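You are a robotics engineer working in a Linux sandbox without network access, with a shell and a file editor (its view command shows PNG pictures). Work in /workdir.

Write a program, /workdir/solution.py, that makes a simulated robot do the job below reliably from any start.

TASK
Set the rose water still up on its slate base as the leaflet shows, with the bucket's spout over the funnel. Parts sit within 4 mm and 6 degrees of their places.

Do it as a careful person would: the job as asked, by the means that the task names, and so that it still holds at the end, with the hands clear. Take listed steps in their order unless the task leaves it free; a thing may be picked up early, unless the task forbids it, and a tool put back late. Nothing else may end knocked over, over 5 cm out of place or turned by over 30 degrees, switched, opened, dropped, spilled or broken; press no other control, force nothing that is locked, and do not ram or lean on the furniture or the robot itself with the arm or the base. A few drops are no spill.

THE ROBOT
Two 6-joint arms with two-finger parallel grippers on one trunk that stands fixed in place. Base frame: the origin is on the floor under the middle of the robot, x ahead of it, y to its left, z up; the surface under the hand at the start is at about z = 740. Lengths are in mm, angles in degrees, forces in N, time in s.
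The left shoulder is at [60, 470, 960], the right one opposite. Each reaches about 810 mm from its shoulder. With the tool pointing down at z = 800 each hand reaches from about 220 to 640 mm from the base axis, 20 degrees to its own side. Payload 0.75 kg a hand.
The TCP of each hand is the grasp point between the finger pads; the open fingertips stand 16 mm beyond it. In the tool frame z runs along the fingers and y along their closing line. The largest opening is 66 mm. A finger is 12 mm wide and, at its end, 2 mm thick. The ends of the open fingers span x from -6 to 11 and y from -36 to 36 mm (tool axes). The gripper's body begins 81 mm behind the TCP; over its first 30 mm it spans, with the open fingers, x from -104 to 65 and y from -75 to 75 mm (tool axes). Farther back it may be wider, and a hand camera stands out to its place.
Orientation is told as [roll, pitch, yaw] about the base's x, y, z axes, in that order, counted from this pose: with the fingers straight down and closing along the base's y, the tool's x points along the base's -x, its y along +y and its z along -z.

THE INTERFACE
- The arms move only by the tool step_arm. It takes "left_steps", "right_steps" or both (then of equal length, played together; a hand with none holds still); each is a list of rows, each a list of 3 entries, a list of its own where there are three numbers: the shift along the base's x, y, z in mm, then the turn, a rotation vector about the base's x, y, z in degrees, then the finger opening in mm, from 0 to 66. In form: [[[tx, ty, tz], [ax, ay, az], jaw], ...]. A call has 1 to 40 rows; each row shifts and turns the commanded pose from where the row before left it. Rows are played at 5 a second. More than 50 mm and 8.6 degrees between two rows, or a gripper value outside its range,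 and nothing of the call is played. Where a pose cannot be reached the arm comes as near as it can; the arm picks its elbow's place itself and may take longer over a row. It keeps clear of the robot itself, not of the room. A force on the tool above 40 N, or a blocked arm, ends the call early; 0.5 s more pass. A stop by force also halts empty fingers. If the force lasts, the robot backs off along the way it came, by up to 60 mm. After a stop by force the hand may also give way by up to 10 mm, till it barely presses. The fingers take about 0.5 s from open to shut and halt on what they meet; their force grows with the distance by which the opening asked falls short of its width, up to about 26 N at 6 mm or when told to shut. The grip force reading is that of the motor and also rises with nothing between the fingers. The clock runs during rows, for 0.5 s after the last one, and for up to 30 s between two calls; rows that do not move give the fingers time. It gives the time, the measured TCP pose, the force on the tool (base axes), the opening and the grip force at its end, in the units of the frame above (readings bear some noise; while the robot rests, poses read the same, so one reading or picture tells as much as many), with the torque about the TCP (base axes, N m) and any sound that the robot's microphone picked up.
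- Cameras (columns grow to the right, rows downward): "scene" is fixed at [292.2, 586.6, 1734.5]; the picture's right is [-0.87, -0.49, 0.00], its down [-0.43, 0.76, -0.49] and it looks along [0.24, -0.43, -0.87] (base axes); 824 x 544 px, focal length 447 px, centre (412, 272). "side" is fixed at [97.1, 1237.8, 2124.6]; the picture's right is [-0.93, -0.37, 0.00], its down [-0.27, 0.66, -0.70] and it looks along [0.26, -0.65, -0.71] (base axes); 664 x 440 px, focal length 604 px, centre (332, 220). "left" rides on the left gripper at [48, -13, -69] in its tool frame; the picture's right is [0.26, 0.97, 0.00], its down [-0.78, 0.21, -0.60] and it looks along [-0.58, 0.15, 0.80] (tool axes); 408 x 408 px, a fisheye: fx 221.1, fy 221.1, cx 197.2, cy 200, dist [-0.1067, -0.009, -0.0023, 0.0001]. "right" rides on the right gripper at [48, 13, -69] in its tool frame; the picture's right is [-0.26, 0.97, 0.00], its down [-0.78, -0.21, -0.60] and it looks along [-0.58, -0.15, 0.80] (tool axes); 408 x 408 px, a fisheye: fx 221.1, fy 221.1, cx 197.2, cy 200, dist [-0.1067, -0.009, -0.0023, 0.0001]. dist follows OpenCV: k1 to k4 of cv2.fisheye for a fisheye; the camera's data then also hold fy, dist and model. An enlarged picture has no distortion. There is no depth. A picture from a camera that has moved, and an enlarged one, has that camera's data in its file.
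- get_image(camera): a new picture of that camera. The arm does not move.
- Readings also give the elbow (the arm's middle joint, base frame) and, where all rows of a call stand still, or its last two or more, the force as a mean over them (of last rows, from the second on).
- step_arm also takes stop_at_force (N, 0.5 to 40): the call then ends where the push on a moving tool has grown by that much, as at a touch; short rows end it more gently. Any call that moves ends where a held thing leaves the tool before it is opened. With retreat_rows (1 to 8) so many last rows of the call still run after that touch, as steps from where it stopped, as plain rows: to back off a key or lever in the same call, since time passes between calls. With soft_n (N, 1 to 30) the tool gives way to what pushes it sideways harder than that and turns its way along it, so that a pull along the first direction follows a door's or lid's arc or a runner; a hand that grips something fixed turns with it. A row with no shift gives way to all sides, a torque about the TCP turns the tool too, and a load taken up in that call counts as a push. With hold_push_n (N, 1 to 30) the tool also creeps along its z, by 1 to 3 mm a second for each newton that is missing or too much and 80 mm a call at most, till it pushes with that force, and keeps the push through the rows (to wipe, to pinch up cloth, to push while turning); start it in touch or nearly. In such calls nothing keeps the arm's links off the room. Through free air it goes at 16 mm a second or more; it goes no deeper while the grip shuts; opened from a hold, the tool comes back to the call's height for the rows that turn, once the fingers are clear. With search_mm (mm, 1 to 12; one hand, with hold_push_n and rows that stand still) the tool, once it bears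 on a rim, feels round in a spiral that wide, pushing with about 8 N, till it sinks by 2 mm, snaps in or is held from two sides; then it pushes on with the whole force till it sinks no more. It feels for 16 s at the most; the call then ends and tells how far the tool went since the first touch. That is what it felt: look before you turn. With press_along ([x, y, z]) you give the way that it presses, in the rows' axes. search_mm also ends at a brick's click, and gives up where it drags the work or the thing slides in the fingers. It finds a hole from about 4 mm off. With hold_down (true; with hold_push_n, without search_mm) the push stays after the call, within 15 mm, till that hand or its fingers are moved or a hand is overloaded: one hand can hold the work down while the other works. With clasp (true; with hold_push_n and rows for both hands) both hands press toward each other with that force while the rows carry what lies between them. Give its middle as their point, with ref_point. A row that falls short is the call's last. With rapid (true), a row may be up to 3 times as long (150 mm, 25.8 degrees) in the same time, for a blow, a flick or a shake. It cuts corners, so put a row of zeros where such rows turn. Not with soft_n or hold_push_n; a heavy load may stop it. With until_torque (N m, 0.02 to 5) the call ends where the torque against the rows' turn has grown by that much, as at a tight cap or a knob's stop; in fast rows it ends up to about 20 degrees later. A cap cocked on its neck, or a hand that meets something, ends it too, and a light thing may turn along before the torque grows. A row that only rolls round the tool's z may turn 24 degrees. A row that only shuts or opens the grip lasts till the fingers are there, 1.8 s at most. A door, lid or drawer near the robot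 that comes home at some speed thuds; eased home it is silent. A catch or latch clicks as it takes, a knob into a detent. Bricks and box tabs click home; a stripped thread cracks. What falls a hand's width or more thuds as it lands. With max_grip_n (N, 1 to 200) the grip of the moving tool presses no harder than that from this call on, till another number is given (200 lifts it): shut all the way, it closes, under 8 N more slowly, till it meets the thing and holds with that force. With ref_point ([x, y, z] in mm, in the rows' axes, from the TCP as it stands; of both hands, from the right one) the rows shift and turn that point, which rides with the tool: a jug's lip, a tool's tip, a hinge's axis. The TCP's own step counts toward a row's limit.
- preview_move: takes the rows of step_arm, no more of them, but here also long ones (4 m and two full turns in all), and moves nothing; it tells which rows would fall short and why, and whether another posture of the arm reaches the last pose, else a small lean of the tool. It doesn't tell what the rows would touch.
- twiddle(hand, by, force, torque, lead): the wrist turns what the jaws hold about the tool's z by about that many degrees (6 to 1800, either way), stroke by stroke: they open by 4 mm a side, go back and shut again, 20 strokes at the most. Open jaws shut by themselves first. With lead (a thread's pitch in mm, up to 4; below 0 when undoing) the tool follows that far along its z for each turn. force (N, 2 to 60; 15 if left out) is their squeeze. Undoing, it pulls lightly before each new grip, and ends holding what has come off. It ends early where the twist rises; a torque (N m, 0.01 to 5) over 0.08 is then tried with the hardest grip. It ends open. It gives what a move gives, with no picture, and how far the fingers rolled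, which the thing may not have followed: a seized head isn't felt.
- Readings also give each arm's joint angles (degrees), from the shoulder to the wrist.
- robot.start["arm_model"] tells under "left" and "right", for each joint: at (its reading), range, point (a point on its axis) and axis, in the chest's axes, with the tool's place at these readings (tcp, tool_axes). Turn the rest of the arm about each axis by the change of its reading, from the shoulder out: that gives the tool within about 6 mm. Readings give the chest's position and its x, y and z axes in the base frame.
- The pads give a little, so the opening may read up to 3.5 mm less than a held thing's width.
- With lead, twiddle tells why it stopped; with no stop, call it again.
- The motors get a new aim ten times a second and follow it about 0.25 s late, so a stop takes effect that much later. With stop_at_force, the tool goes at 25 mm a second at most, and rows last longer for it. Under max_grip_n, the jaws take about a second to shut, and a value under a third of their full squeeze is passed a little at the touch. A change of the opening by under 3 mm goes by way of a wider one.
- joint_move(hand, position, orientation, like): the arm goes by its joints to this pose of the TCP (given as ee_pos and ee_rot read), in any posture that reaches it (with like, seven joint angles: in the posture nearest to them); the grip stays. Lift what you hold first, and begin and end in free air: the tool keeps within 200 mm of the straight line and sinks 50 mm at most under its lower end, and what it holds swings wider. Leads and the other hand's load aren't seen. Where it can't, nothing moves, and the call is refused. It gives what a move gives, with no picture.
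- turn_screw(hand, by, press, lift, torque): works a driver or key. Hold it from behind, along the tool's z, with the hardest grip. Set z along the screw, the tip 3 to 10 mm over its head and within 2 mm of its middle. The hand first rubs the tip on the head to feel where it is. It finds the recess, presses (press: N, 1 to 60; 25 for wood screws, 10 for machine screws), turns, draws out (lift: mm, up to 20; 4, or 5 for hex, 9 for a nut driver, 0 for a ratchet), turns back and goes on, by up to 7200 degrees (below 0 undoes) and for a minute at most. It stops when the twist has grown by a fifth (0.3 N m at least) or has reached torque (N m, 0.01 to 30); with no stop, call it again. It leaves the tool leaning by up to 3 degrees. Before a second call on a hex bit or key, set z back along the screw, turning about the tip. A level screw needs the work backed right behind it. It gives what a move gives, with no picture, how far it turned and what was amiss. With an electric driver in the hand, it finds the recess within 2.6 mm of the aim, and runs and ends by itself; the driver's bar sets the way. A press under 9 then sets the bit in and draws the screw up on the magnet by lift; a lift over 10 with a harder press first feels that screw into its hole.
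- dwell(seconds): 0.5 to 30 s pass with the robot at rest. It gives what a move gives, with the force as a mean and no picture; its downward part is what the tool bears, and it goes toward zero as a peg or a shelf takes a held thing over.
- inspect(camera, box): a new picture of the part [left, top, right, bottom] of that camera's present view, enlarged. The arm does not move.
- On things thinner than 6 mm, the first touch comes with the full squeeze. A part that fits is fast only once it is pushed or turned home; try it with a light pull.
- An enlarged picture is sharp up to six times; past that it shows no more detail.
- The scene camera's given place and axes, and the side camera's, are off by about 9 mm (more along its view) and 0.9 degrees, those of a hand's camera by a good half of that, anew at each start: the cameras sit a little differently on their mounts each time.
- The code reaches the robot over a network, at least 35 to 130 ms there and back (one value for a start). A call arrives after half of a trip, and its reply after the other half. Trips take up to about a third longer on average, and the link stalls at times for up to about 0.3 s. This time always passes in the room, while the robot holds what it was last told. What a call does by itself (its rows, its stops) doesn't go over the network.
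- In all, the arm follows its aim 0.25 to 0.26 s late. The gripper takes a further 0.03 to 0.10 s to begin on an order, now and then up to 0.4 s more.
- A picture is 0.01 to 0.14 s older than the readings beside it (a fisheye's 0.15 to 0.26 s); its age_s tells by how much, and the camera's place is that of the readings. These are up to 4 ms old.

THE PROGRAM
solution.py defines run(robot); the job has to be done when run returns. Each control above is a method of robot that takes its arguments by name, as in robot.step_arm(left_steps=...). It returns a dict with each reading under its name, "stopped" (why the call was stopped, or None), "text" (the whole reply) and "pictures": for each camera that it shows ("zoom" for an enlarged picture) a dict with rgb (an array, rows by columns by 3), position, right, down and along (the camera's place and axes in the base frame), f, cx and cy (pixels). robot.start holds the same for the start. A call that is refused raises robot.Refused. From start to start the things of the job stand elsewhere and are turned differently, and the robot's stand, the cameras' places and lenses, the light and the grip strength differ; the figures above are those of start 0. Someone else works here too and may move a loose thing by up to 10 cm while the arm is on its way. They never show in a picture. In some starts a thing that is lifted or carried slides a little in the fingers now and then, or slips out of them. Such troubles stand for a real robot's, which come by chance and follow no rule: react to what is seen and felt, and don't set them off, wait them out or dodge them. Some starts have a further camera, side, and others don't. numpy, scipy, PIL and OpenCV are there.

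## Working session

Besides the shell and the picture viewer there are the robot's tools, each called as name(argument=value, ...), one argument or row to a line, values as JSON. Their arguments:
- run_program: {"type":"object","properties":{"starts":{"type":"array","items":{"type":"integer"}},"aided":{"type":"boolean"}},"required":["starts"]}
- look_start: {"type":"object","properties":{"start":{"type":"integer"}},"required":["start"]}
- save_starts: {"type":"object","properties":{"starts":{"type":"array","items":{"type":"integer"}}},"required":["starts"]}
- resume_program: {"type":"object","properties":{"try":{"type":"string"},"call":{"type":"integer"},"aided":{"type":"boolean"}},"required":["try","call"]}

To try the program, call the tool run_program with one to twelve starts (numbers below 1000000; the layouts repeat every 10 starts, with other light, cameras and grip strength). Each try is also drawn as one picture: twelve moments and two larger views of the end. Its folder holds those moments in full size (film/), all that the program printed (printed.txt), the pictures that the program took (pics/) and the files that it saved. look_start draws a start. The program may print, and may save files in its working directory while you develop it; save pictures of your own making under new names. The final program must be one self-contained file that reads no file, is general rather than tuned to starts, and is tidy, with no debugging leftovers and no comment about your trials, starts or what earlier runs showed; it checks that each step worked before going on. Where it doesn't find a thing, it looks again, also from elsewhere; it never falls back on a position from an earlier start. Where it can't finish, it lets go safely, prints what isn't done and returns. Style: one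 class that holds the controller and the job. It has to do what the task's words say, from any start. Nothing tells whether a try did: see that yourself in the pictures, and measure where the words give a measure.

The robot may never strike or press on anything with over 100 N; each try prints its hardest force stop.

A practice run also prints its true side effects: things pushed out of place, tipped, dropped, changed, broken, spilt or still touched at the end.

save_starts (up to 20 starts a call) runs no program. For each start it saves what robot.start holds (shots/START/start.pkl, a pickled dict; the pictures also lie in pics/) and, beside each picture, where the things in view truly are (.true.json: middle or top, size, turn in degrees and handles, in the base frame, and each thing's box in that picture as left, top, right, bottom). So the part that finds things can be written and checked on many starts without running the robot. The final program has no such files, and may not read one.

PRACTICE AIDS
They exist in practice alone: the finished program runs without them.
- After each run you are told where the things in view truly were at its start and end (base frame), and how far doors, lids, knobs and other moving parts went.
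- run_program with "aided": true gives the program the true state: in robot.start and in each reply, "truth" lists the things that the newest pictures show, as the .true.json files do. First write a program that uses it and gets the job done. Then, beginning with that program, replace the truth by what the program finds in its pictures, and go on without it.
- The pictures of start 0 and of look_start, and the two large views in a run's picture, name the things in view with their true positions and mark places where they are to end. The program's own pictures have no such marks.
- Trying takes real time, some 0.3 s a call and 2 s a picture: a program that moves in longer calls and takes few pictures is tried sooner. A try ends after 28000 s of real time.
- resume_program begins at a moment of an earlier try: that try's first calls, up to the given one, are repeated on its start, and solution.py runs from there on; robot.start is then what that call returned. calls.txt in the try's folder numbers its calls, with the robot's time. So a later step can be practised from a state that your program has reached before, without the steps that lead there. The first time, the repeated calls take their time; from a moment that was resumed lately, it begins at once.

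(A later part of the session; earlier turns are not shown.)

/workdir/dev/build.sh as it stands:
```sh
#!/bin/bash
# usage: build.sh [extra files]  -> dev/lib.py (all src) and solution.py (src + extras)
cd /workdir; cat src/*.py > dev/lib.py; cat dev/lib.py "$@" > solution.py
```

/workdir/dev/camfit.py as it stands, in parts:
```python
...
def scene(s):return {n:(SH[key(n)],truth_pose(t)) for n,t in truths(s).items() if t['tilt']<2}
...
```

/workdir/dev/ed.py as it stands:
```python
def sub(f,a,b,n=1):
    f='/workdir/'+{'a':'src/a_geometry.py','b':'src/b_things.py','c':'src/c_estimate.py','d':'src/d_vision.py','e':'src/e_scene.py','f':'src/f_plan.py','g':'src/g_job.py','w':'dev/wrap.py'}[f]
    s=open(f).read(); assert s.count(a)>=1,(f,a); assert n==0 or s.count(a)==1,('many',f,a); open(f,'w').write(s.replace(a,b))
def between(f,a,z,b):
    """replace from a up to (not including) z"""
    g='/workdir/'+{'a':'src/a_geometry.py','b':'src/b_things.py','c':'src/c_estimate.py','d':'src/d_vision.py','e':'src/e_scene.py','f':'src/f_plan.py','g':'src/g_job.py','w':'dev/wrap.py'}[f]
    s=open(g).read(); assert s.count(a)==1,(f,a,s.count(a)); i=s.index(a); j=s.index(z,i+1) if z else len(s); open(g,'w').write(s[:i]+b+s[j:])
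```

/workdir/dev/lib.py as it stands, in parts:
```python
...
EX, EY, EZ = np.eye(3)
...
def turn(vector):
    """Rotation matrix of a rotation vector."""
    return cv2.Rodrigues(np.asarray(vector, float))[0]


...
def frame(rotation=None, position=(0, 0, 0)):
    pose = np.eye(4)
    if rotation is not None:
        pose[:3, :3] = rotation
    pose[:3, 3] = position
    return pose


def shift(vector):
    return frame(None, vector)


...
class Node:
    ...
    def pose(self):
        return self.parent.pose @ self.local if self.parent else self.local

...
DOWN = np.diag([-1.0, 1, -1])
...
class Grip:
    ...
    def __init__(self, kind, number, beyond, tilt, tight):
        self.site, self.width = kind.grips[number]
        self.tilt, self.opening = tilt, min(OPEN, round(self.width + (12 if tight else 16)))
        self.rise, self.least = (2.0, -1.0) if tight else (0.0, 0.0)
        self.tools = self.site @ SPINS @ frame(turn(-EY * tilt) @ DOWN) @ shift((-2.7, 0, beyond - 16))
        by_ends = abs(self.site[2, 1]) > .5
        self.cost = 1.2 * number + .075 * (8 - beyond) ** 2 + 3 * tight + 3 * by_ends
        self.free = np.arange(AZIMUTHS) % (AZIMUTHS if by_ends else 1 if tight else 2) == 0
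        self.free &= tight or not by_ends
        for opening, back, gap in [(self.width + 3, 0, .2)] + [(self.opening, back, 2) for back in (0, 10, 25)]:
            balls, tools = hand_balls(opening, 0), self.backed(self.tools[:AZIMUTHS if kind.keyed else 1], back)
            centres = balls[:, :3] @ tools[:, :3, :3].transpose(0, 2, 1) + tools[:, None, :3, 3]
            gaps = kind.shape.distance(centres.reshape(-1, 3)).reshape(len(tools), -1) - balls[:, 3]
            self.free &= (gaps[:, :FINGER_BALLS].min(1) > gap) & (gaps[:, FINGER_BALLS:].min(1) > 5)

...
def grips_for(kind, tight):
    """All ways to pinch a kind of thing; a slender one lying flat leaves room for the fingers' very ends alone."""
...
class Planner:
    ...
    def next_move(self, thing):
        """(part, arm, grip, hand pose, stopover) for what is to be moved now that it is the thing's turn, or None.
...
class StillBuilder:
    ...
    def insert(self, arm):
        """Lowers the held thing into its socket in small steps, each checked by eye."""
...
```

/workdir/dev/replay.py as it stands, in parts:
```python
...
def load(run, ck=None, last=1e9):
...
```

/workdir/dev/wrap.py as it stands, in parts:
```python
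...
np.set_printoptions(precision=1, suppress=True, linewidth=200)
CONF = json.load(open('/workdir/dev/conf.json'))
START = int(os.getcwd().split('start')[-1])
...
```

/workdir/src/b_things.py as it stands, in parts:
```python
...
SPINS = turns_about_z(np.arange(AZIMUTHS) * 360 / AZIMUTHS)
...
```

```bash
cd /workdir; export OMP_NUM_THREADS=1 OPENBLAS_NUM_THREADS=1; python - <<'E'
import sys; sys.path.insert(0,'/workdir/dev')
from ed import *
sub('f','''        self.rise, self.least = (2.0, -1.0) if tight else (0.0, 0.0)
        self.tools = self.site @ SPINS @ frame(turn(-EY * tilt) @ DOWN) @ shift((-2.7, 0, beyond - 16))
        by_ends = abs(self.site[2, 1]) > .5
''','''        by_ends = abs(self.site[2, 1]) > .5
        self.rise, self.least = 2.0 * (tight and not by_ends), -1.0 * tight
        self.tools = self.site @ SPINS @ frame(turn(-EY * tilt) @ DOWN) @ shift((-2.7, 0, beyond - 16))
''')
E
dev/build.sh dev/wrap.py; cd dev; cat > /tmp/t1.py <<'E'
import sys; sys.path.insert(0,'/workdir/dev')
from replay import *
import time
m,b,r=load('031_start188','wick')
t=b.scene.things['wick holder']
print(t.centre,t.pose[:3,2])
gs=m.grips_for(t.kind,True)
print(len(gs), sum(g.width==27 for g in gs))
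t0=time.time()
mv=b.planner.next_move(t)
print(time.time()-t0, mv and (mv[0].name, mv[1].name, mv[2].width, mv[2].tilt/m.DEG, mv[3], mv[4]))
E
python /tmp/t1.py
```

```text
[659.6 416.6 748. ] [-0.2  1.  -0. ]
440 220
2.587914228439331 ('wick holder', 'left', 27, np.float64(-75.0), array([[ -0.9,  -0.2,   0.3, 659.1],
       [ -0.2,   1. ,   0.1, 416.4],
       [ -0.3,  -0. ,  -1. , 760.3],
       [  0. ,   0. ,   0. ,   1. ]]), array([[ -1. ,   0. ,  -0.2, 433.3],
       [ -0.2,   0. ,   1. ,  66.9],
       [  0. ,   1. ,  -0. , 748. ],
       [  0. ,   0. ,   0. ,   1. ]]))
```

```bash
cd /workdir; echo '{"limit":3600,"force":{"8":["wick holder"]}}' > dev/conf.json; dev/build.sh dev/wrap.py; mkdir -p bak/src_032; cp src/* bak/src_032/
```

```text
(no output)
```

run_program(
  starts=[188,191,192,193,194,195,196,197,198,199,200],
)

```text
start 188: the program ran to its end; ended at 414 s after 254 calls; force stops 0; side effects: none; picture: runs/032_start188/film.png
truly, at the start (base frame, mm): slate still base middle [641.0, 129.0, 757.0], turned -1.0 degrees; spirit burner middle [358.0, 401.0, 761.0], turned -105.0 degrees; brass wick holder middle [671.0, 393.0, 753.0], turned 1.0 degrees; black pot stand middle [328.0, 523.0, 774.0], turned -117.0 degrees; copper pot middle [318.0, 292.0, 782.0], turned 0.0 degrees; sieve plate middle [392.0, 189.0, 753.0], turned 133.0 degrees; copper column middle [476.0, 418.0, 785.0], turned -18.0 degrees; rose petal basket middle [490.0, 266.0, 769.0], turned -169.0 degrees; onion dome middle [464.0, 576.0, 780.0], turned -156.0 degrees; rose water bottle middle [479.0, -393.0, 786.0], turned -13.0 degrees; drip funnel middle [501.0, -271.0, 770.0], turned -156.0 degrees; wooden pillar middle [702.0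, -389.0, 808.0], turned 33.0 degrees; cooling bucket middle [616.0, -104.0, 790.0], turned 51.0 degrees; cooling coil middle [634.0, 10.0, 786.0], turned -145.0 degrees; arched steam pipe middle [411.0, -133.0, 773.0], turned -23.0 degrees; cooler parts board middle [473.0, -174.0, 752.0], turned -90.0 degrees
truly, at the end (base frame, mm): slate still base middle [641.0, 129.0, 757.0], turned -1.0 degrees; spirit burner middle [549.0, 132.0, 770.0], turned -167.0 degrees; brass wick holder middle [648.0, 479.0, 748.0], turned -39.0 degrees; black pot stand middle [328.0, 523.0, 774.0], turned -117.0 degrees; copper pot middle [318.0, 292.0, 782.0], turned 0.0 degrees; sieve plate middle [392.0, 189.0, 753.0], turned 133.0 degrees; copper column middle [476.0, 418.0, 785.0], turned -18.0 degrees; rose petal basket middle [490.0, 266.0, 769.0], turned -169.0 degrees; onion dome middle [464.0, 576.0, 780.0], turned -156.0 degrees; rose water bottle middle [479.0, -393.0, 786.0], turned -13.0 degrees; drip funnel middle [501.0, -271.0, 770.0], turned -156.0 degrees; wooden pillar middle [702.0, -389.0, 808.0], turned 33.0 degrees; cooling bucket middle [616.0, -104.0, 790.0], turned 51.0 degrees; cooling coil middle [634.0, 10.0, 786.0], turned -145.0 degrees; arched steam pipe middle [348.0, 62.0, 764.0], turned -90.0 degrees; boiler parts board middle [491.0, 456.0, 748.0], turned -87.0 degrees
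survey 107s cpu 18 []
raked wick holder [672.1 390.6 753.4] [-22.4  84.9  -5.2] tilt 92 pipe tilt 0
the wick holder is out of reach
no grip takes the wick holder to its place
no grip takes the wick holder to its place
the wick holder needs another grip
the wick holder needs another grip
the wick holder needs another grip
no grip takes the wick holder to its place
no grip takes the wick holder to its place
the wick holder is not where it was
Not in place: wick holder, stand, pot, sieve, column, basket, dome, bottle, funnel, pillar, bucket, coil, pipe
end 363s cpu 58 calls 254 seated 1

start 191: the program ran to its end; ended at 1151 s after 587 calls; force stops 0; side effects: none; picture: runs/032_start191/film.png
truly, at the start (base frame, mm): slate still base middle [653.0, -107.0, 757.0], turned -6.0 degrees; spirit burner middle [505.0, 17.0, 752.0], turned 65.0 degrees; brass wick holder middle [355.0, 283.0, 762.0], turned 48.0 degrees; black pot stand middle [362.0, 435.0, 768.0], turned 126.0 degrees; copper pot middle [388.0, 2.0, 779.0], turned -19.0 degrees; sieve plate middle [453.0, 230.0, 762.0], turned -90.0 degrees; copper column middle [498.0, 460.0, 766.0], turned -1.0 degrees; rose petal basket middle [622.0, 62.0, 769.0], turned -111.0 degrees; onion dome middle [690.0, 349.0, 764.0], turned 112.0 degrees; rose water bottle middle [410.0, -359.0, 795.0], turned 128.0 degrees; drip funnel middle [703.0, -313.0, 761.0], turned 69.0 degrees; wooden pillar middle [772.0, -396.0, 808.0], turned -139.0 degrees; cooling bucket middle [522.0, -327.0, 790.0], turned -21.0 degrees; cooling coil middle [317.0, -374.0, 786.0], turned 104.0 degrees; arched steam pipe middle [417.0, -492.0, 768.0], turned 129.0 degrees; boiler parts board middle [490.0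, 245.0, 748.0], turned -90.0 degrees
truly, at the end (base frame, mm): slate still base middle [653.0, -107.0, 757.0], turned -6.0 degrees; spirit burner middle [562.0, -98.0, 770.0], turned 37.0 degrees; brass wick holder middle [562.0, -98.0, 784.0], turned 22.0 degrees; black pot stand middle [563.0, -99.0, 786.0], turned -28.0 degrees; copper pot middle [563.0, -99.0, 841.0], turned -41.0 degrees; sieve plate middle [453.0, 230.0, 762.0], turned -90.0 degrees; copper column middle [498.0, 460.0, 766.0], turned -1.0 degrees; rose petal basket middle [475.0, 98.0, 769.0], turned -146.0 degrees; onion dome middle [690.0, 349.0, 764.0], turned 112.0 degrees; rose water bottle middle [410.0, -359.0, 795.0], turned 128.0 degrees; drip funnel middle [703.0, -313.0, 761.0], turned 69.0 degrees; wooden pillar middle [772.0, -396.0, 808.0], turned -139.0 degrees; cooling bucket middle [522.0, -327.0, 790.0], turned -21.0 degrees; cooling coil middle [317.0, -374.0, 786.0], turned 104.0 degrees; arched steam pipe middle [387.0, -21.0, 764.0], turned 180.0 degrees
survey 110s cpu 17 ['sieve [ 176.6 -178.4   -9.6] t130/0', 'basket [-168.3  168.2   -7.4] t1/0']
no grip takes the sieve to its place
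no grip takes the sieve to its place
no grip takes the sieve to its place
the sieve is not where it was
the sieve is not where it was
the sieve was not found
the sieve was not found
Not in place: sieve, column, basket, dome, bottle, funnel, pillar, bucket, coil, pipe
end 847s cpu 151 calls 587 seated 4

start 192: the program ran to its end; ended at 1826 s after 864 calls; force stops 0; side effects: none; picture: runs/032_start192/film.png
truly, at the start (base frame, mm): slate still base middle [537.0, -17.0, 757.0], turned 85.0 degrees; spirit burner middle [355.0, -149.0, 752.0], turned 59.0 degrees; brass wick holder middle [607.0, 277.0, 753.0], turned -34.0 degrees; black pot stand middle [284.0, 412.0, 773.0], turned 30.0 degrees; copper pot middle [425.0, 230.0, 788.0], turned -90.0 degrees; sieve plate middle [306.0, 120.0, 753.0], turned -49.0 degrees; copper column middle [581.0, 459.0, 776.0], turned 148.0 degrees; rose petal basket middle [379.0, 436.0, 774.0], turned -164.0 degrees; onion dome middle [639.0, 208.0, 769.0], turned -76.0 degrees; rose water bottle middle [433.0, -340.0, 795.0], turned 12.0 degrees; drip funnel middle [304.0, -291.0, 770.0], turned -115.0 degrees; wooden pillar middle [579.0, -393.0, 817.0], turned 150.0 degrees; cooling bucket middle [313.0, -529.0, 764.0], turned -172.0 degrees; cooling coil middle [567.0, -511.0, 786.0], turned 112.0 degrees; arched steam pipe middle [367.0, -2.0, 764.0], turned -144.0 degrees; boiler parts board middle [440.0, 295.0, 748.0], turned -90.0 degrees
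truly, at the end (base frame, mm): slate still base middle [537.0, -17.0, 757.0], turned 85.0 degrees; spirit burner middle [528.0, -109.0, 770.0], turned 53.0 degrees; brass wick holder middle [529.0, -110.0, 784.0], turned -117.0 degrees; black pot stand middle [528.0, -108.0, 786.0], turned 149.0 degrees; copper pot middle [528.0, -109.0, 841.0], turned -11.0 degrees; sieve plate middle [529.0, -109.0, 877.0], turned -100.0 degrees; copper column middle [528.0, -109.0, 904.0], turned 166.0 degrees; rose petal basket middle [529.0, -110.0, 923.0], turned 29.0 degrees; onion dome middle [737.0, 69.0, 767.0], turned -99.0 degrees; rose water bottle middle [433.0, -340.0, 795.0], turned 12.0 degrees; drip funnel middle [304.0, -291.0, 770.0], turned -115.0 degrees; wooden pillar middle [579.0, -393.0, 817.0], turned 150.0 degrees; cooling bucket middle [313.0, -529.0, 764.0], turned -172.0 degrees; cooling coil middle [567.0, -511.0, 786.0], turned 112.0 degrees; arched steam pipe middle [367.0, -2.0, 764.0], turned -144.0 degrees
survey 142s cpu 30 []
the left arm stopped in row 17 (left hand): the held thing left the tool; the commanded pose is now the measured one
the dome was not found
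no grip takes the dome to its place
the dome was not found
the dome was not found
the dome was not found
the dome was not found
the dome was not found
the dome was not found
Not in place: dome, bottle, funnel, pillar, bucket, coil, pipe
end 1303s cpu 272 calls 864 seated 7

start 193: the program ran to its end; ended at 795 s after 538 calls; force stops 0; side effects: none; picture: runs/032_start193/film.png
truly, at the start (base frame, mm): slate still base middle [513.0, -120.0, 757.0], turned -89.0 degrees; spirit burner middle [399.0, -165.0, 752.0], turned 167.0 degrees; brass wick holder middle [432.0, 212.0, 762.0], turned -114.0 degrees; black pot stand middle [400.0, 340.0, 775.0], turned -112.0 degrees; copper pot middle [451.0, 108.0, 788.0], turned -94.0 degrees; sieve plate middle [382.0, -42.0, 753.0], turned -56.0 degrees; copper column middle [547.0, 419.0, 766.0], turned 177.0 degrees; rose petal basket middle [584.0, 156.0, 778.0], turned 80.0 degrees; onion dome middle [492.0, 208.0, 780.0], turned -5.0 degrees; rose water bottle middle [743.0, -533.0, 786.0], turned 180.0 degrees; drip funnel middle [354.0, -346.0, 770.0], turned -73.0 degrees; wooden pillar middle [593.0, -629.0, 764.0], turned -7.0 degrees; cooling bucket middle [419.0, -542.0, 792.0], turned 141.0 degrees; cooling coil middle [374.0, -243.0, 786.0], turned 157.0 degrees; arched steam pipe middle [733.0, -263.0, 764.0], turned -130.0 degrees; boiler parts board middle [501.0, 203.0, 748.0], turned -91.0 degrees
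truly, at the end (base frame, mm): slate still base middle [513.0, -120.0, 757.0], turned -89.0 degrees; spirit burner middle [512.0, -28.0, 770.0], turned 161.0 degrees; brass wick holder middle [512.0, -29.0, 784.0], turned 115.0 degrees; black pot stand middle [512.0, -29.0, 786.0], turned 84.0 degrees; copper pot middle [512.0, -29.0, 841.0], turned -84.0 degrees; sieve plate middle [513.0, -30.0, 877.0], turned -39.0 degrees; copper column middle [513.0, -29.0, 904.0], turned -1.0 degrees; rose petal basket middle [513.0, -30.0, 923.0], turned 21.0 degrees; onion dome middle [513.0, -29.0, 959.0], turned -112.0 degrees; rose water bottle middle [516.0, -220.0, 804.0], turned -61.0 degrees; drip funnel middle [515.0, -220.0, 851.0], turned -76.0 degrees; wooden pillar middle [515.0, -148.0, 826.0], turned -23.0 degrees; cooling bucket middle [515.0, -171.0, 924.0], turned -89.0 degrees; cooling coil middle [516.0, -148.0, 943.0], turned -65.0 degrees; arched steam pipe middle [514.0, -88.0, 1002.0], turned -88.0 degrees
survey 108s cpu 19 ['funnel [-0.3 -5.3  0.9] t7/0']
the fingers did not close squarely on the wick holder
The still is set up.
end 700s cpu 75 calls 538 seated 14

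start 194: the program ran to its end; ended at 875 s after 578 calls; force stops 0; side effects: none; picture: runs/032_start194/film.png
truly, at the start (base frame, mm): slate still base middle [510.0, -70.0, 757.0], turned -90.0 degrees; spirit burner middle [663.0, -89.0, 752.0], turned -23.0 degrees; brass wick holder middle [428.0, 112.0, 753.0], turned -100.0 degrees; black pot stand middle [331.0, 305.0, 774.0], turned -36.0 degrees; copper pot middle [504.0, 261.0, 788.0], turned 27.0 degrees; sieve plate middle [383.0, 60.0, 753.0], turned -9.0 degrees; copper column middle [493.0, 365.0, 785.0], turned 81.0 degrees; rose petal basket middle [376.0, 459.0, 769.0], turned -95.0 degrees; onion dome middle [617.0, 267.0, 780.0], turned -41.0 degrees; rose water bottle middle [453.0, -265.0, 795.0], turned -62.0 degrees; drip funnel middle [471.0, -381.0, 770.0], turned -116.0 degrees; wooden pillar middle [624.0, -596.0, 764.0], turned -1.0 degrees; cooling bucket middle [712.0, -288.0, 764.0], turned 70.0 degrees; cooling coil middle [349.0, -34.0, 786.0], turned 91.0 degrees; arched steam pipe middle [406.0, -108.0, 764.0], turned -98.0 degrees; cooler parts board middle [490.0, -385.0, 752.0], turned -90.0 degrees
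truly, at the end (base frame, mm): slate still base middle [510.0, -70.0, 757.0], turned -90.0 degrees; spirit burner middle [510.0, 21.0, 770.0], turned 61.0 degrees; brass wick holder middle [510.0, 21.0, 784.0], turned 127.0 degrees; black pot stand middle [510.0, 22.0, 786.0], turned 98.0 degrees; copper pot middle [510.0, 22.0, 841.0], turned 24.0 degrees; sieve plate middle [510.0, 21.0, 877.0], turned -24.0 degrees; copper column middle [510.0, 22.0, 904.0], turned -172.0 degrees; rose petal basket middle [509.0, 22.0, 923.0], turned -11.0 degrees; onion dome middle [510.0, 22.0, 959.0], turned -70.0 degrees; rose water bottle middle [510.0, -170.0, 804.0], turned -62.0 degrees; drip funnel middle [510.0, -170.0, 851.0], turned -101.0 degrees; wooden pillar middle [511.0, -98.0, 826.0], turned 47.0 degrees; cooling bucket middle [511.0, -121.0, 924.0], turned -90.0 degrees; cooling coil middle [511.0, -97.0, 943.0], turned 72.0 degrees; arched steam pipe middle [510.0, -37.0, 1002.0], turned -89.0 degrees
survey 102s cpu 18 []
The still is set up.
end 754s cpu 86 calls 578 seated 14

start 195: the program ran to its end; ended at 748 s after 470 calls; force stops 0; side effects: none; picture: runs/032_start195/film.png
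truly, at the start (base frame, mm): slate still base middle [450.0, -104.0, 757.0], turned 3.0 degrees; spirit burner middle [343.0, 241.0, 761.0], turned 29.0 degrees; brass wick holder middle [351.0, 362.0, 748.0], turned -68.0 degrees; black pot stand middle [560.0, 151.0, 777.0], turned -65.0 degrees; copper pot middle [425.0, 130.0, 788.0], turned -90.0 degrees; sieve plate middle [477.0, 277.0, 762.0], turned 0.0 degrees; copper column middle [416.0, 427.0, 776.0], turned 115.0 degrees; rose petal basket middle [369.0, 20.0, 769.0], turned -63.0 degrees; onion dome middle [517.0, 34.0, 771.0], turned -6.0 degrees; rose water bottle middle [523.0, -502.0, 795.0], turned 60.0 degrees; drip funnel middle [624.0, -633.0, 761.0], turned 39.0 degrees; wooden pillar middle [370.0, -642.0, 808.0], turned 123.0 degrees; cooling bucket middle [338.0, -424.0, 790.0], turned 54.0 degrees; cooling coil middle [472.0, -245.0, 786.0], turned 121.0 degrees; arched steam pipe middle [329.0, -243.0, 764.0], turned -39.0 degrees; cooler parts board middle [440.0, -435.0, 752.0], turned -90.0 degrees
truly, at the end (base frame, mm): slate still base middle [450.0, -104.0, 757.0], turned 4.0 degrees; spirit burner middle [358.0, -110.0, 770.0], turned 142.0 degrees; brass wick holder middle [359.0, -110.0, 784.0], turned 89.0 degrees; black pot stand middle [358.0, -110.0, 786.0], turned -95.0 degrees; copper pot middle [358.0, -109.0, 841.0], turned -99.0 degrees; sieve plate middle [358.0, -110.0, 877.0], turned 100.0 degrees; copper column middle [359.0, -109.0, 904.0], turned -156.0 degrees; rose petal basket middle [360.0, -109.0, 923.0], turned -65.0 degrees; onion dome middle [359.0, -110.0, 959.0], turned -2.0 degrees; rose water bottle middle [550.0, -98.0, 804.0], turned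 107.0 degrees; drip funnel middle [551.0, -98.0, 851.0], turned 85.0 degrees; wooden pillar middle [478.0, -103.0, 826.0], turned -159.0 degrees; cooling bucket middle [501.0, -101.0, 924.0], turned 4.0 degrees; cooling coil middle [478.0, -103.0, 943.0], turned 123.0 degrees; arched steam pipe middle [419.0, -106.0, 1002.0], turned 3.0 degrees; boiler parts board middle [440.0, 195.0, 748.0], turned -90.0 degrees
survey 106s cpu 18 []
the burner needs another grip
The still is set up.
end 641s cpu 65 calls 470 seated 14

start 196: the program ran to its end; ended at 796 s after 573 calls; force stops 0; side effects: none; picture: runs/032_start196/film.png
truly, at the start (base frame, mm): slate still base middle [583.0, -78.0, 757.0], turned 173.0 degrees; spirit burner middle [555.0, 208.0, 761.0], turned 158.0 degrees; brass wick holder middle [310.0, 66.0, 753.0], turned 124.0 degrees; black pot stand middle [479.0, 487.0, 768.0], turned 60.0 degrees; copper pot middle [524.0, 353.0, 788.0], turned -73.0 degrees; sieve plate middle [307.0, 482.0, 753.0], turned 29.0 degrees; copper column middle [503.0, 52.0, 776.0], turned -11.0 degrees; rose petal basket middle [329.0, 335.0, 778.0], turned 13.0 degrees; onion dome middle [580.0, 62.0, 771.0], turned -3.0 degrees; rose water bottle middle [333.0, -113.0, 786.0], turned -47.0 degrees; drip funnel middle [306.0, -458.0, 753.0], turned 108.0 degrees; wooden pillar middle [637.0, -265.0, 808.0], turned -57.0 degrees; cooling bucket middle [443.0, -217.0, 790.0], turned -2.0 degrees; cooling coil middle [665.0, -374.0, 786.0], turned 80.0 degrees; arched steam pipe middle [318.0, -317.0, 768.0], turned -37.0 degrees; boiler parts board middle [440.0, 295.0, 748.0], turned -90.0 degrees
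truly, at the end (base frame, mm): slate still base middle [583.0, -78.0, 757.0], turned 173.0 degrees; spirit burner middle [675.0, -90.0, 770.0], turned 152.0 degrees; brass wick holder middle [675.0, -90.0, 784.0], turned 39.0 degrees; black pot stand middle [675.0, -89.0, 786.0], turned 40.0 degrees; copper pot middle [675.0, -89.0, 841.0], turned -48.0 degrees; sieve plate middle [307.0, 482.0, 753.0], turned 29.0 degrees; copper column middle [503.0, 52.0, 776.0], turned -11.0 degrees; rose petal basket middle [388.0, 66.0, 769.0], turned 79.0 degrees; onion dome middle [581.0, 80.0, 771.0], turned 6.0 degrees; rose water bottle middle [333.0, -113.0, 786.0], turned -47.0 degrees; drip funnel middle [306.0, -458.0, 753.0], turned 108.0 degrees; wooden pillar middle [637.0, -265.0, 808.0], turned -57.0 degrees; cooling bucket middle [443.0, -217.0, 790.0], turned -2.0 degrees; cooling coil middle [665.0, -374.0, 786.0], turned 80.0 degrees; arched steam pipe middle [318.0, -317.0, 768.0], turned -37.0 degrees; boiler parts board middle [440.0, 295.0, 748.0], turned -90.0 degrees
survey 107s cpu 19 ['sieve [  25.8 -146.6   19.7] t2/0', 'basket [-25.4 148.8  -7.8] t4/0']
no grip takes the sieve to its place
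no grip takes the sieve to its place
no grip takes the sieve to its place
no grip takes the sieve to its place
the sieve does not go in
no grip takes the sieve to its place
no grip takes the sieve to its place
no grip takes the sieve to its place
Not in place: sieve, column, basket, dome, bottle, funnel, pillar, bucket, coil, pipe
end 697s cpu 88 calls 573 seated 4

start 197: the program ran to its end; ended at 694 s after 480 calls; force stops 0; side effects: none; picture: runs/032_start197/film.png
truly, at the start (base frame, mm): slate still base middle [488.0, -5.0, 757.0], turned -13.0 degrees; spirit burner middle [467.0, 375.0, 761.0], turned -5.0 degrees; brass wick holder middle [495.0, 448.0, 753.0], turned -69.0 degrees; black pot stand middle [594.0, 282.0, 777.0], turned 71.0 degrees; copper pot middle [443.0, 167.0, 788.0], turned -177.0 degrees; sieve plate middle [536.0, 151.0, 762.0], turned -137.0 degrees; copper column middle [615.0, 170.0, 785.0], turned 100.0 degrees; rose petal basket middle [518.0, 300.0, 778.0], turned -87.0 degrees; onion dome middle [621.0, 479.0, 771.0], turned -113.0 degrees; rose water bottle middle [316.0, -286.0, 786.0], turned -86.0 degrees; drip funnel middle [368.0, -160.0, 761.0], turned -83.0 degrees; wooden pillar middle [692.0, -175.0, 808.0], turned -167.0 degrees; cooling bucket middle [605.0, -435.0, 790.0], turned -169.0 degrees; cooling coil middle [490.0, -165.0, 786.0], turned 118.0 degrees; arched steam pipe middle [420.0, -275.0, 768.0], turned 98.0 degrees; boiler parts board middle [489.0, 276.0, 748.0], turned -94.0 degrees
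truly, at the end (base frame, mm): slate still base middle [488.0, -5.0, 757.0], turned -13.0 degrees; spirit burner middle [399.0, 15.0, 770.0], turned -54.0 degrees; brass wick holder middle [399.0, 15.0, 784.0], turned -122.0 degrees; black pot stand middle [399.0, 15.0, 786.0], turned 25.0 degrees; copper pot middle [398.0, 15.0, 841.0], turned 173.0 degrees; sieve plate middle [398.0, 15.0, 877.0], turned -158.0 degrees; copper column middle [399.0, 15.0, 904.0], turned 76.0 degrees; rose petal basket middle [399.0, 15.0, 923.0], turned -118.0 degrees; onion dome middle [399.0, 15.0, 959.0], turned -169.0 degrees; rose water bottle middle [586.0, -28.0, 804.0], turned 116.0 degrees; drip funnel middle [586.0, -28.0, 851.0], turned -73.0 degrees; wooden pillar middle [516.0, -11.0, 826.0], turned -137.0 degrees; cooling bucket middle [538.0, -17.0, 924.0], turned -13.0 degrees; cooling coil middle [517.0, -12.0, 943.0], turned 41.0 degrees; arched steam pipe middle [458.0, 1.0, 1002.0], turned -13.0 degrees
survey 102s cpu 16 []
The still is set up.
end 604s cpu 64 calls 480 seated 14

start 198: the program ran to its end; ended at 1224 s after 770 calls; force stops 0; side effects: none; picture: runs/032_start198/film.png
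truly, at the start (base frame, mm): slate still base middle [641.0, 129.0, 757.0], turned -1.0 degrees; spirit burner middle [358.0, 401.0, 761.0], turned -105.0 degrees; brass wick holder middle [671.0, 393.0, 753.0], turned 1.0 degrees; black pot stand middle [328.0, 523.0, 774.0], turned -117.0 degrees; copper pot middle [318.0, 292.0, 782.0], turned 0.0 degrees; sieve plate middle [392.0, 189.0, 753.0], turned 133.0 degrees; copper column middle [476.0, 417.0, 785.0], turned -18.0 degrees; rose petal basket middle [490.0, 266.0, 769.0], turned -169.0 degrees; onion dome middle [464.0, 576.0, 780.0], turned -156.0 degrees; rose water bottle middle [478.0, -393.0, 786.0], turned -13.0 degrees; drip funnel middle [501.0, -271.0, 770.0], turned -156.0 degrees; wooden pillar middle [702.0, -389.0, 808.0], turned 33.0 degrees; cooling bucket middle [616.0, -105.0, 790.0], turned 51.0 degrees; cooling coil middle [634.0, 10.0, 786.0], turned -145.0 degrees; arched steam pipe middle [411.0, -133.0, 773.0], turned -23.0 degrees; cooler parts board middle [473.0, -174.0, 752.0], turned -90.0 degrees
truly, at the end (base frame, mm): slate still base middle [641.0, 129.0, 757.0], turned -1.0 degrees; spirit burner middle [550.0, 131.0, 770.0], turned -84.0 degrees; brass wick holder middle [550.0, 131.0, 784.0], turned -33.0 degrees; black pot stand middle [548.0, 131.0, 786.0], turned -68.0 degrees; copper pot middle [549.0, 131.0, 841.0], turned -160.0 degrees; sieve plate middle [549.0, 131.0, 877.0], turned 143.0 degrees; copper column middle [549.0, 131.0, 904.0], turned -43.0 degrees; rose petal basket middle [550.0, 131.0, 923.0], turned -150.0 degrees; onion dome middle [549.0, 131.0, 959.0], turned -74.0 degrees; rose water bottle middle [741.0, 127.0, 804.0], turned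 -17.0 degrees; drip funnel middle [741.0, 127.0, 851.0], turned -24.0 degrees; wooden pillar middle [669.0, 128.0, 826.0], turned -16.0 degrees; cooling bucket middle [692.0, 128.0, 924.0], turned -1.0 degrees; cooling coil middle [670.0, 129.0, 943.0], turned -128.0 degrees; arched steam pipe middle [609.0, 130.0, 1002.0], turned 179.0 degrees
survey 115s cpu 19 ['pipe [  6.6  -8.8 -23.3] t3/0']
the left arm stopped in row 10 (left hand): the held thing left the tool; the commanded pose is now the measured one
raked wick holder [675.6 391.5 753.5] [-1.   0.8  0.1] tilt 2 pipe tilt 20
the left arm stopped in row 21 (left hand): the held thing left the tool; the commanded pose is now the measured one
the left arm stopped in row 22 (left hand): the held thing left the tool; the commanded pose is now the measured one
The still is set up.
end 967s cpu 107 calls 770 seated 14

start 199: the program ran to its end; ended at 705 s after 478 calls; force stops 0; side effects: none; picture: runs/032_start199/film.png
truly, at the start (base frame, mm): slate still base middle [460.0, -20.0, 757.0], turned -90.0 degrees; spirit burner middle [299.0, 0.0, 752.0], turned -125.0 degrees; brass wick holder middle [289.0, 480.0, 753.0], turned 126.0 degrees; black pot stand middle [355.0, 416.0, 777.0], turned -115.0 degrees; copper pot middle [626.0, -25.0, 779.0], turned -74.0 degrees; sieve plate middle [519.0, 433.0, 759.0], turned 156.0 degrees; copper column middle [590.0, 113.0, 776.0], turned -43.0 degrees; rose petal basket middle [534.0, 271.0, 778.0], turned -40.0 degrees; onion dome middle [341.0, 98.0, 771.0], turned 73.0 degrees; rose water bottle middle [638.0, -128.0, 786.0], turned 100.0 degrees; drip funnel middle [291.0, -484.0, 761.0], turned 19.0 degrees; wooden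 pillar middle [427.0, -514.0, 808.0], turned -14.0 degrees; cooling bucket middle [546.0, -295.0, 790.0], turned 73.0 degrees; cooling coil middle [331.0, -125.0, 786.0], turned -10.0 degrees; arched steam pipe middle [330.0, -335.0, 768.0], turned 19.0 degrees; boiler parts board middle [440.0, 295.0, 748.0], turned -90.0 degrees
truly, at the end (base frame, mm): slate still base middle [460.0, -20.0, 757.0], turned -90.0 degrees; spirit burner middle [460.0, 72.0, 770.0], turned -112.0 degrees; brass wick holder middle [460.0, 72.0, 784.0], turned 74.0 degrees; black pot stand middle [460.0, 71.0, 786.0], turned -151.0 degrees; copper pot middle [461.0, 71.0, 841.0], turned -62.0 degrees; copper column middle [461.0, 71.0, 904.0], turned -42.0 degrees; rose petal basket middle [461.0, 70.0, 923.0], turned -68.0 degrees; onion dome middle [461.0, 71.0, 959.0], turned 76.0 degrees; rose water bottle middle [460.0, -119.0, 804.0], turned 100.0 degrees; drip funnel middle [461.0, -120.0, 851.0], turned 49.0 degrees; wooden pillar middle [461.0, -48.0, 826.0], turned 41.0 degrees; cooling bucket middle [460.0, -71.0, 924.0], turned -90.0 degrees; cooling coil middle [461.0, -49.0, 943.0], turned -45.0 degrees; arched steam pipe middle [461.0, 12.0, 1002.0], turned -90.0 degrees; boiler parts board middle [440.0, 295.0, 748.0], turned -90.0 degrees
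survey 105s cpu 17 []
The still is set up.
end 629s cpu 68 calls 478 seated 14

start 200: the program ran to its end; ended at 706 s after 520 calls; force stops 0; side effects: none; picture: runs/032_start200/film.png
truly, at the start (base frame, mm): slate still base middle [510.0, -20.0, 757.0], turned -90.0 degrees; spirit burner middle [366.0, 314.0, 761.0], turned 114.0 degrees; brass wick holder middle [391.0, 88.0, 753.0], turned 150.0 degrees; black pot stand middle [506.0, 487.0, 768.0], turned 179.0 degrees; copper pot middle [527.0, 209.0, 788.0], turned -71.0 degrees; sieve plate middle [625.0, 261.0, 760.0], turned -4.0 degrees; copper column middle [446.0, 367.0, 785.0], turned -76.0 degrees; rose petal basket middle [604.0, 353.0, 778.0], turned 134.0 degrees; onion dome middle [635.0, 62.0, 771.0], turned -4.0 degrees; rose water bottle middle [579.0, -359.0, 795.0], turned 155.0 degrees; drip funnel middle [618.0, -244.0, 770.0], turned -120.0 degrees; wooden pillar middle [616.0, -510.0, 808.0], turned -138.0 degrees; cooling bucket middle [498.0, -234.0, 790.0], turned 25.0 degrees; cooling coil middle [678.0, -70.0, 786.0], turned 141.0 degrees; arched steam pipe middle [472.0, -403.0, 773.0], turned 102.0 degrees; boiler parts board middle [471.0, 294.0, 748.0], turned -90.0 degrees
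truly, at the end (base frame, mm): slate still base middle [510.0, -20.0, 757.0], turned -90.0 degrees; spirit burner middle [510.0, 72.0, 770.0], turned 36.0 degrees; brass wick holder middle [510.0, 72.0, 784.0], turned 151.0 degrees; black pot stand middle [511.0, 72.0, 786.0], turned 143.0 degrees; copper pot middle [511.0, 72.0, 841.0], turned -91.0 degrees; sieve plate middle [511.0, 71.0, 877.0], turned -24.0 degrees; copper column middle [511.0, 72.0, 904.0], turned -102.0 degrees; rose petal basket middle [512.0, 72.0, 923.0], turned 111.0 degrees; onion dome middle [511.0, 72.0, 959.0], turned -127.0 degrees; rose water bottle middle [511.0, -120.0, 804.0], turned 172.0 degrees; drip funnel middle [511.0, -120.0, 851.0], turned -96.0 degrees; wooden pillar middle [510.0, -48.0, 826.0], turned -93.0 degrees; cooling bucket middle [510.0, -71.0, 924.0], turned -91.0 degrees; cooling coil middle [510.0, -48.0, 943.0], turned 143.0 degrees; arched steam pipe middle [511.0, 13.0, 1002.0], turned -91.0 degrees
survey 103s cpu 19 ['burner [ 5.9 -4.1  3. ] t11/0']
the left arm stopped in row 10 (left hand): the held thing left the tool; the commanded pose is now the measured one
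The still is set up.
end 653s cpu 75 calls 520 seated 14
```

```bash
cd /workdir; for r in 032_start191 032_start196; do echo == $r; grep -n "found\|CHECKPOINT burner" runs/$r/log.txt | head -40 | cut -c1-150; done
```

```text
== 032_start191
5:  12/  2 >> found cooler board L0 [ 503.8 -388.   752.5] tilt 0 q0.66 -> True 0.66
6:  12/  2 >> found boiler board L0 [493.8 244.  748.5] tilt 0 q0.82 -> True 0.82
7:  12/  2 >> found slate L0 [ 660.1 -111.1  757. ] tilt 0 q0.68 -> True 0.68
8:  13/  2 >> found leaflet L0 [816.8 254.1 870.7] tilt 0 q0.66 -> True 0.66
16:  45/  8 >> found pillar L0 [ 779.2 -397.2  808.1] tilt 0 q0.80 -> True 0.76
18:  46/  8 >> found pipe L0 [ 422.6 -499.1  767.6] tilt 4 q0.77 -> True 0.82
20:  47/  9 >> found bucket L0 [ 527.1 -330.7  790.6] tilt 0 q0.68 -> True 0.75
22:  48/  9 >> found pot L0 [389.   -0.2 779.1] tilt 0 q0.69 -> True 0.74
24:  50/  9 >> found coil L0 [ 320.7 -380.8  786.6] tilt 0 q0.69 -> True 0.58
26:  52/  9 >> found funnel L0 [ 707.4 -313.6  761.5] tilt 1 q0.77 -> True 0.79
28:  53/  9 >> found bottle L0 [ 414.  -363.1  795.2] tilt 1 q0.62 -> True 0.66
30:  55/  9 >> found basket L0 [445.5 237.2 778.3] tilt 1 q0.68 -> True 0.58
32:  56/ 10 >> found stand L0 [358.7 434.3 768.1] tilt 0 q0.64 -> True 0.55
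34:  58/ 10 >> found burner L0 [505.6  14.4 752. ] tilt 0 q0.63 -> True 0.70
36:  59/ 10 >> found sieve L0 [679.1 346.3 759.7] tilt 18 q0.47 -> False 0.47
38:  60/ 10 >> found wick holder L0 [350.1 282.4 763. ] tilt 14 q0.28 -> True 0.61
40:  63/ 11 >> found sieve L0 [679.3 346.1 759.6] tilt 18 q0.48 -> False 0.48
42:  72/ 13 >> found dome L1 [688.  349.7 764.4] tilt 121 q0.66 -> True 0.56
44:  73/ 13 >> found column L1 [494.6 458.4 769.8] tilt 96 q0.55 -> True 0.46
46:  74/ 13 >> found sieve L1 [631.4  50.2 755.7] tilt 116 q0.58 -> True 0.52
101: 110/ 17 >> CHECKPOINT burner call 60
109: 117/ 18 >> found basket L0 [447.7 236.8 778.3] tilt 1 q0.67 -> True 0.56
321: 303/ 38 >> found sieve L2 [624.8  59.3 753.5] tilt 178 q0.67 -> True 0.53
329: 313/ 40 >> found sieve L2 [619.4  42.8 765. ] tilt 75 q0.63 -> False 0.63
351: 329/ 42 >> found sieve L2 [626.   57.9 749.5] tilt 173 q0.66 -> True 0.53
358: 341/ 44 >> found sieve L0 [628.3  61.3 760. ] tilt 19 q0.61 -> False 0.61
360: 342/ 44 >> found sieve L0 [628.8  61.2 759.6] tilt 18 q0.62 -> False 0.62
362: 343/ 44 >> found sieve L0 [628.8  61.2 759.6] tilt 18 q0.61 -> False 0.61
364: 343/ 44 >> found sieve L0 [628.6  61.4 759.8] tilt 19 q0.61 -> False 0.61
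366: 344/ 44 >> found sieve L1 [631.6  59.7 753.6] tilt 144 q0.80 -> True 0.60
422: 423/ 59 >> found sieve L2 [572.4  95.1 753.6] tilt 177 q0.74 -> True 0.61
429: 431/ 61 >> found sieve L2 [579.5  90.1 748.7] tilt 173 q0.59 -> True 0.47
495: 506/ 75 >> found sieve L0 [483.9  85.2 756.7] tilt 9 q0.58 -> True 0.55
539: 550/ 87 >> found sieve L0 [ 497.5 -307.9  768.1] tilt 16 q0.45 -> False 0.45
541: 551/ 87 >> found sieve L0 [ 498.6 -308.   768.3] tilt 17 q0.43 -> False 0.43
568: 602/ 97 >> found sieve L2 [563.2 358.9 762.6] tilt 90 q0.48 -> False 0.48
570: 602/ 97 >> found sieve L2 [561.4 358.8 763. ] tilt 91 q0.47 -> False 0.47
572: 603/ 97 >> found sieve L2 [541.9 358.7 762.9] tilt 90 q0.46 -> False 0.46
574: 603/ 97 >> found sieve L2 [520.2 358.8 762.5] tilt 92 q0.45 -> False 0.45
584: 619/ 99 >> found sieve L1 [475.5  83.3 758. ] tilt 109 q0.73 -> True 0.51
== 032_start196
5:   9/  4 >> found cooler board L0 [ 437.  -315.4  752.5] tilt 0 q0.66 -> True 0.66
6:   9/  4 >> found boiler board L0 [441.5 303.4 748.5] tilt 0 q0.81 -> True 0.81
7:   9/  4 >> found leaflet L0 [747.3 311.8 870.7] tilt 0 q0.76 -> True 0.76
8:   9/  4 >> found slate L0 [582.4 -73.8 757. ] tilt 0 q0.71 -> True 0.71
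16:  38/ 10 >> found bucket L0 [ 441.2 -215.4  790.5] tilt 0 q0.68 -> True 0.75
18:  39/ 10 >> found pillar L0 [ 636.  -261.6  808.1] tilt 0 q0.78 -> True 0.76
20:  40/ 10 >> found pipe L0 [ 315.  -315.7  767.9] tilt 5 q0.77 -> True 0.83
22:  41/ 10 >> found dome L0 [578.2  67.5 771. ] tilt 0 q0.75 -> True 0.78
24:  42/ 10 >> found pot L0 [522.1 360.4 788. ] tilt 0 q0.65 -> True 0.73
26:  44/ 11 >> found basket L0 [300.4 492.6 770.9] tilt 6 q0.82 -> True 0.76
28:  45/ 11 >> found stand L0 [477.1 494.7 768.1] tilt 0 q0.66 -> True 0.66
30:  47/ 11 >> found bottle L0 [ 330.4 -109.9  786.1] tilt 0 q0.62 -> True 0.68
32:  48/ 11 >> found funnel L0 [327.7 339.6 770.6] tilt 18 q0.80 -> False 0.80
34:  50/ 11 >> found column L0 [501.5  57.2 776. ] tilt 0 q0.60 -> True 0.58
36:  51/ 11 >> found burner L0 [553.6 214.5 761.1] tilt 0 q0.72 -> True 0.74
38:  53/ 12 >> found coil L0 [ 663.7 -371.5  786.6] tilt 0 q0.72 -> True 0.64
40:  54/ 12 >> found sieve L0 [331.6 332.7 762.8] tilt 1 q0.65 -> True 0.63
42:  55/ 12 >> found wick holder L0 [307.9  69.8 753.6] tilt 1 q0.60 -> True 0.68
44:  64/ 13 >> found funnel L1 [ 304.8 -453.3  757.5] tilt 66 q0.59 -> True 0.68
100: 107/ 19 >> CHECKPOINT burner call 56
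127: 134/ 24 >> CHECKPOINT burner2 call 79
380: 360/ 45 >> found sieve L2 [391.3  53.  749.2] tilt 176 q0.68 -> True 0.62
388: 375/ 47 >> found sieve L2 [396.7  54.6 749. ] tilt 164 q0.69 -> False 0.69
390: 376/ 47 >> found sieve L2 [404.8  52.6 762.7] tilt 90 q0.62 -> False 0.62
411: 395/ 49 >> found sieve L2 [389.1  55.6 753.8] tilt 173 q0.70 -> True 0.57
420: 407/ 51 >> found sieve L2 [396.5  62.3 748.2] tilt 164 q0.68 -> False 0.68
422: 407/ 51 >> found sieve L2 [402.   66.  762.8] tilt 89 q0.63 -> False 0.63
443: 421/ 53 >> found sieve L2 [389.1  55.8 753.8] tilt 175 q0.70 -> True 0.56
451: 431/ 56 >> found sieve L2 [381.7  51.4 747.9] tilt 174 q0.68 -> False 0.68
453: 431/ 56 >> found sieve L2 [376.8  47.1 762. ] tilt 94 q0.66 -> False 0.66
475: 448/ 58 >> found sieve L2 [389.5  55.7 753.8] tilt 173 q0.69 -> True 0.56
483: 456/ 60 >> found sieve L0 [386.4  51.  753.6] tilt 0 q0.63 -> True 0.57
666: 596/ 71 >> found pot L0 [652.7  11.8 781.6] tilt 8 q0.71 -> True 0.74
718: 637/ 76 >> found sieve L2 [392.7  64.5 748.9] tilt 178 q0.70 -> True 0.61
745: 657/ 80 >> found sieve L2 [392.7  64.4 748.8] tilt 178 q0.70 -> True 0.62
772: 679/ 85 >> found sieve L2 [392.6  64.6 748.9] tilt 178 q0.72 -> True 0.61
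780: 689/ 88 >> found sieve L2 [398.   73.4 748. ] tilt 172 q0.68 -> False 0.68
782: 689/ 88 >> found sieve L2 [403.7  76.9 761.5] tilt 96 q0.66 -> False 0.66
```

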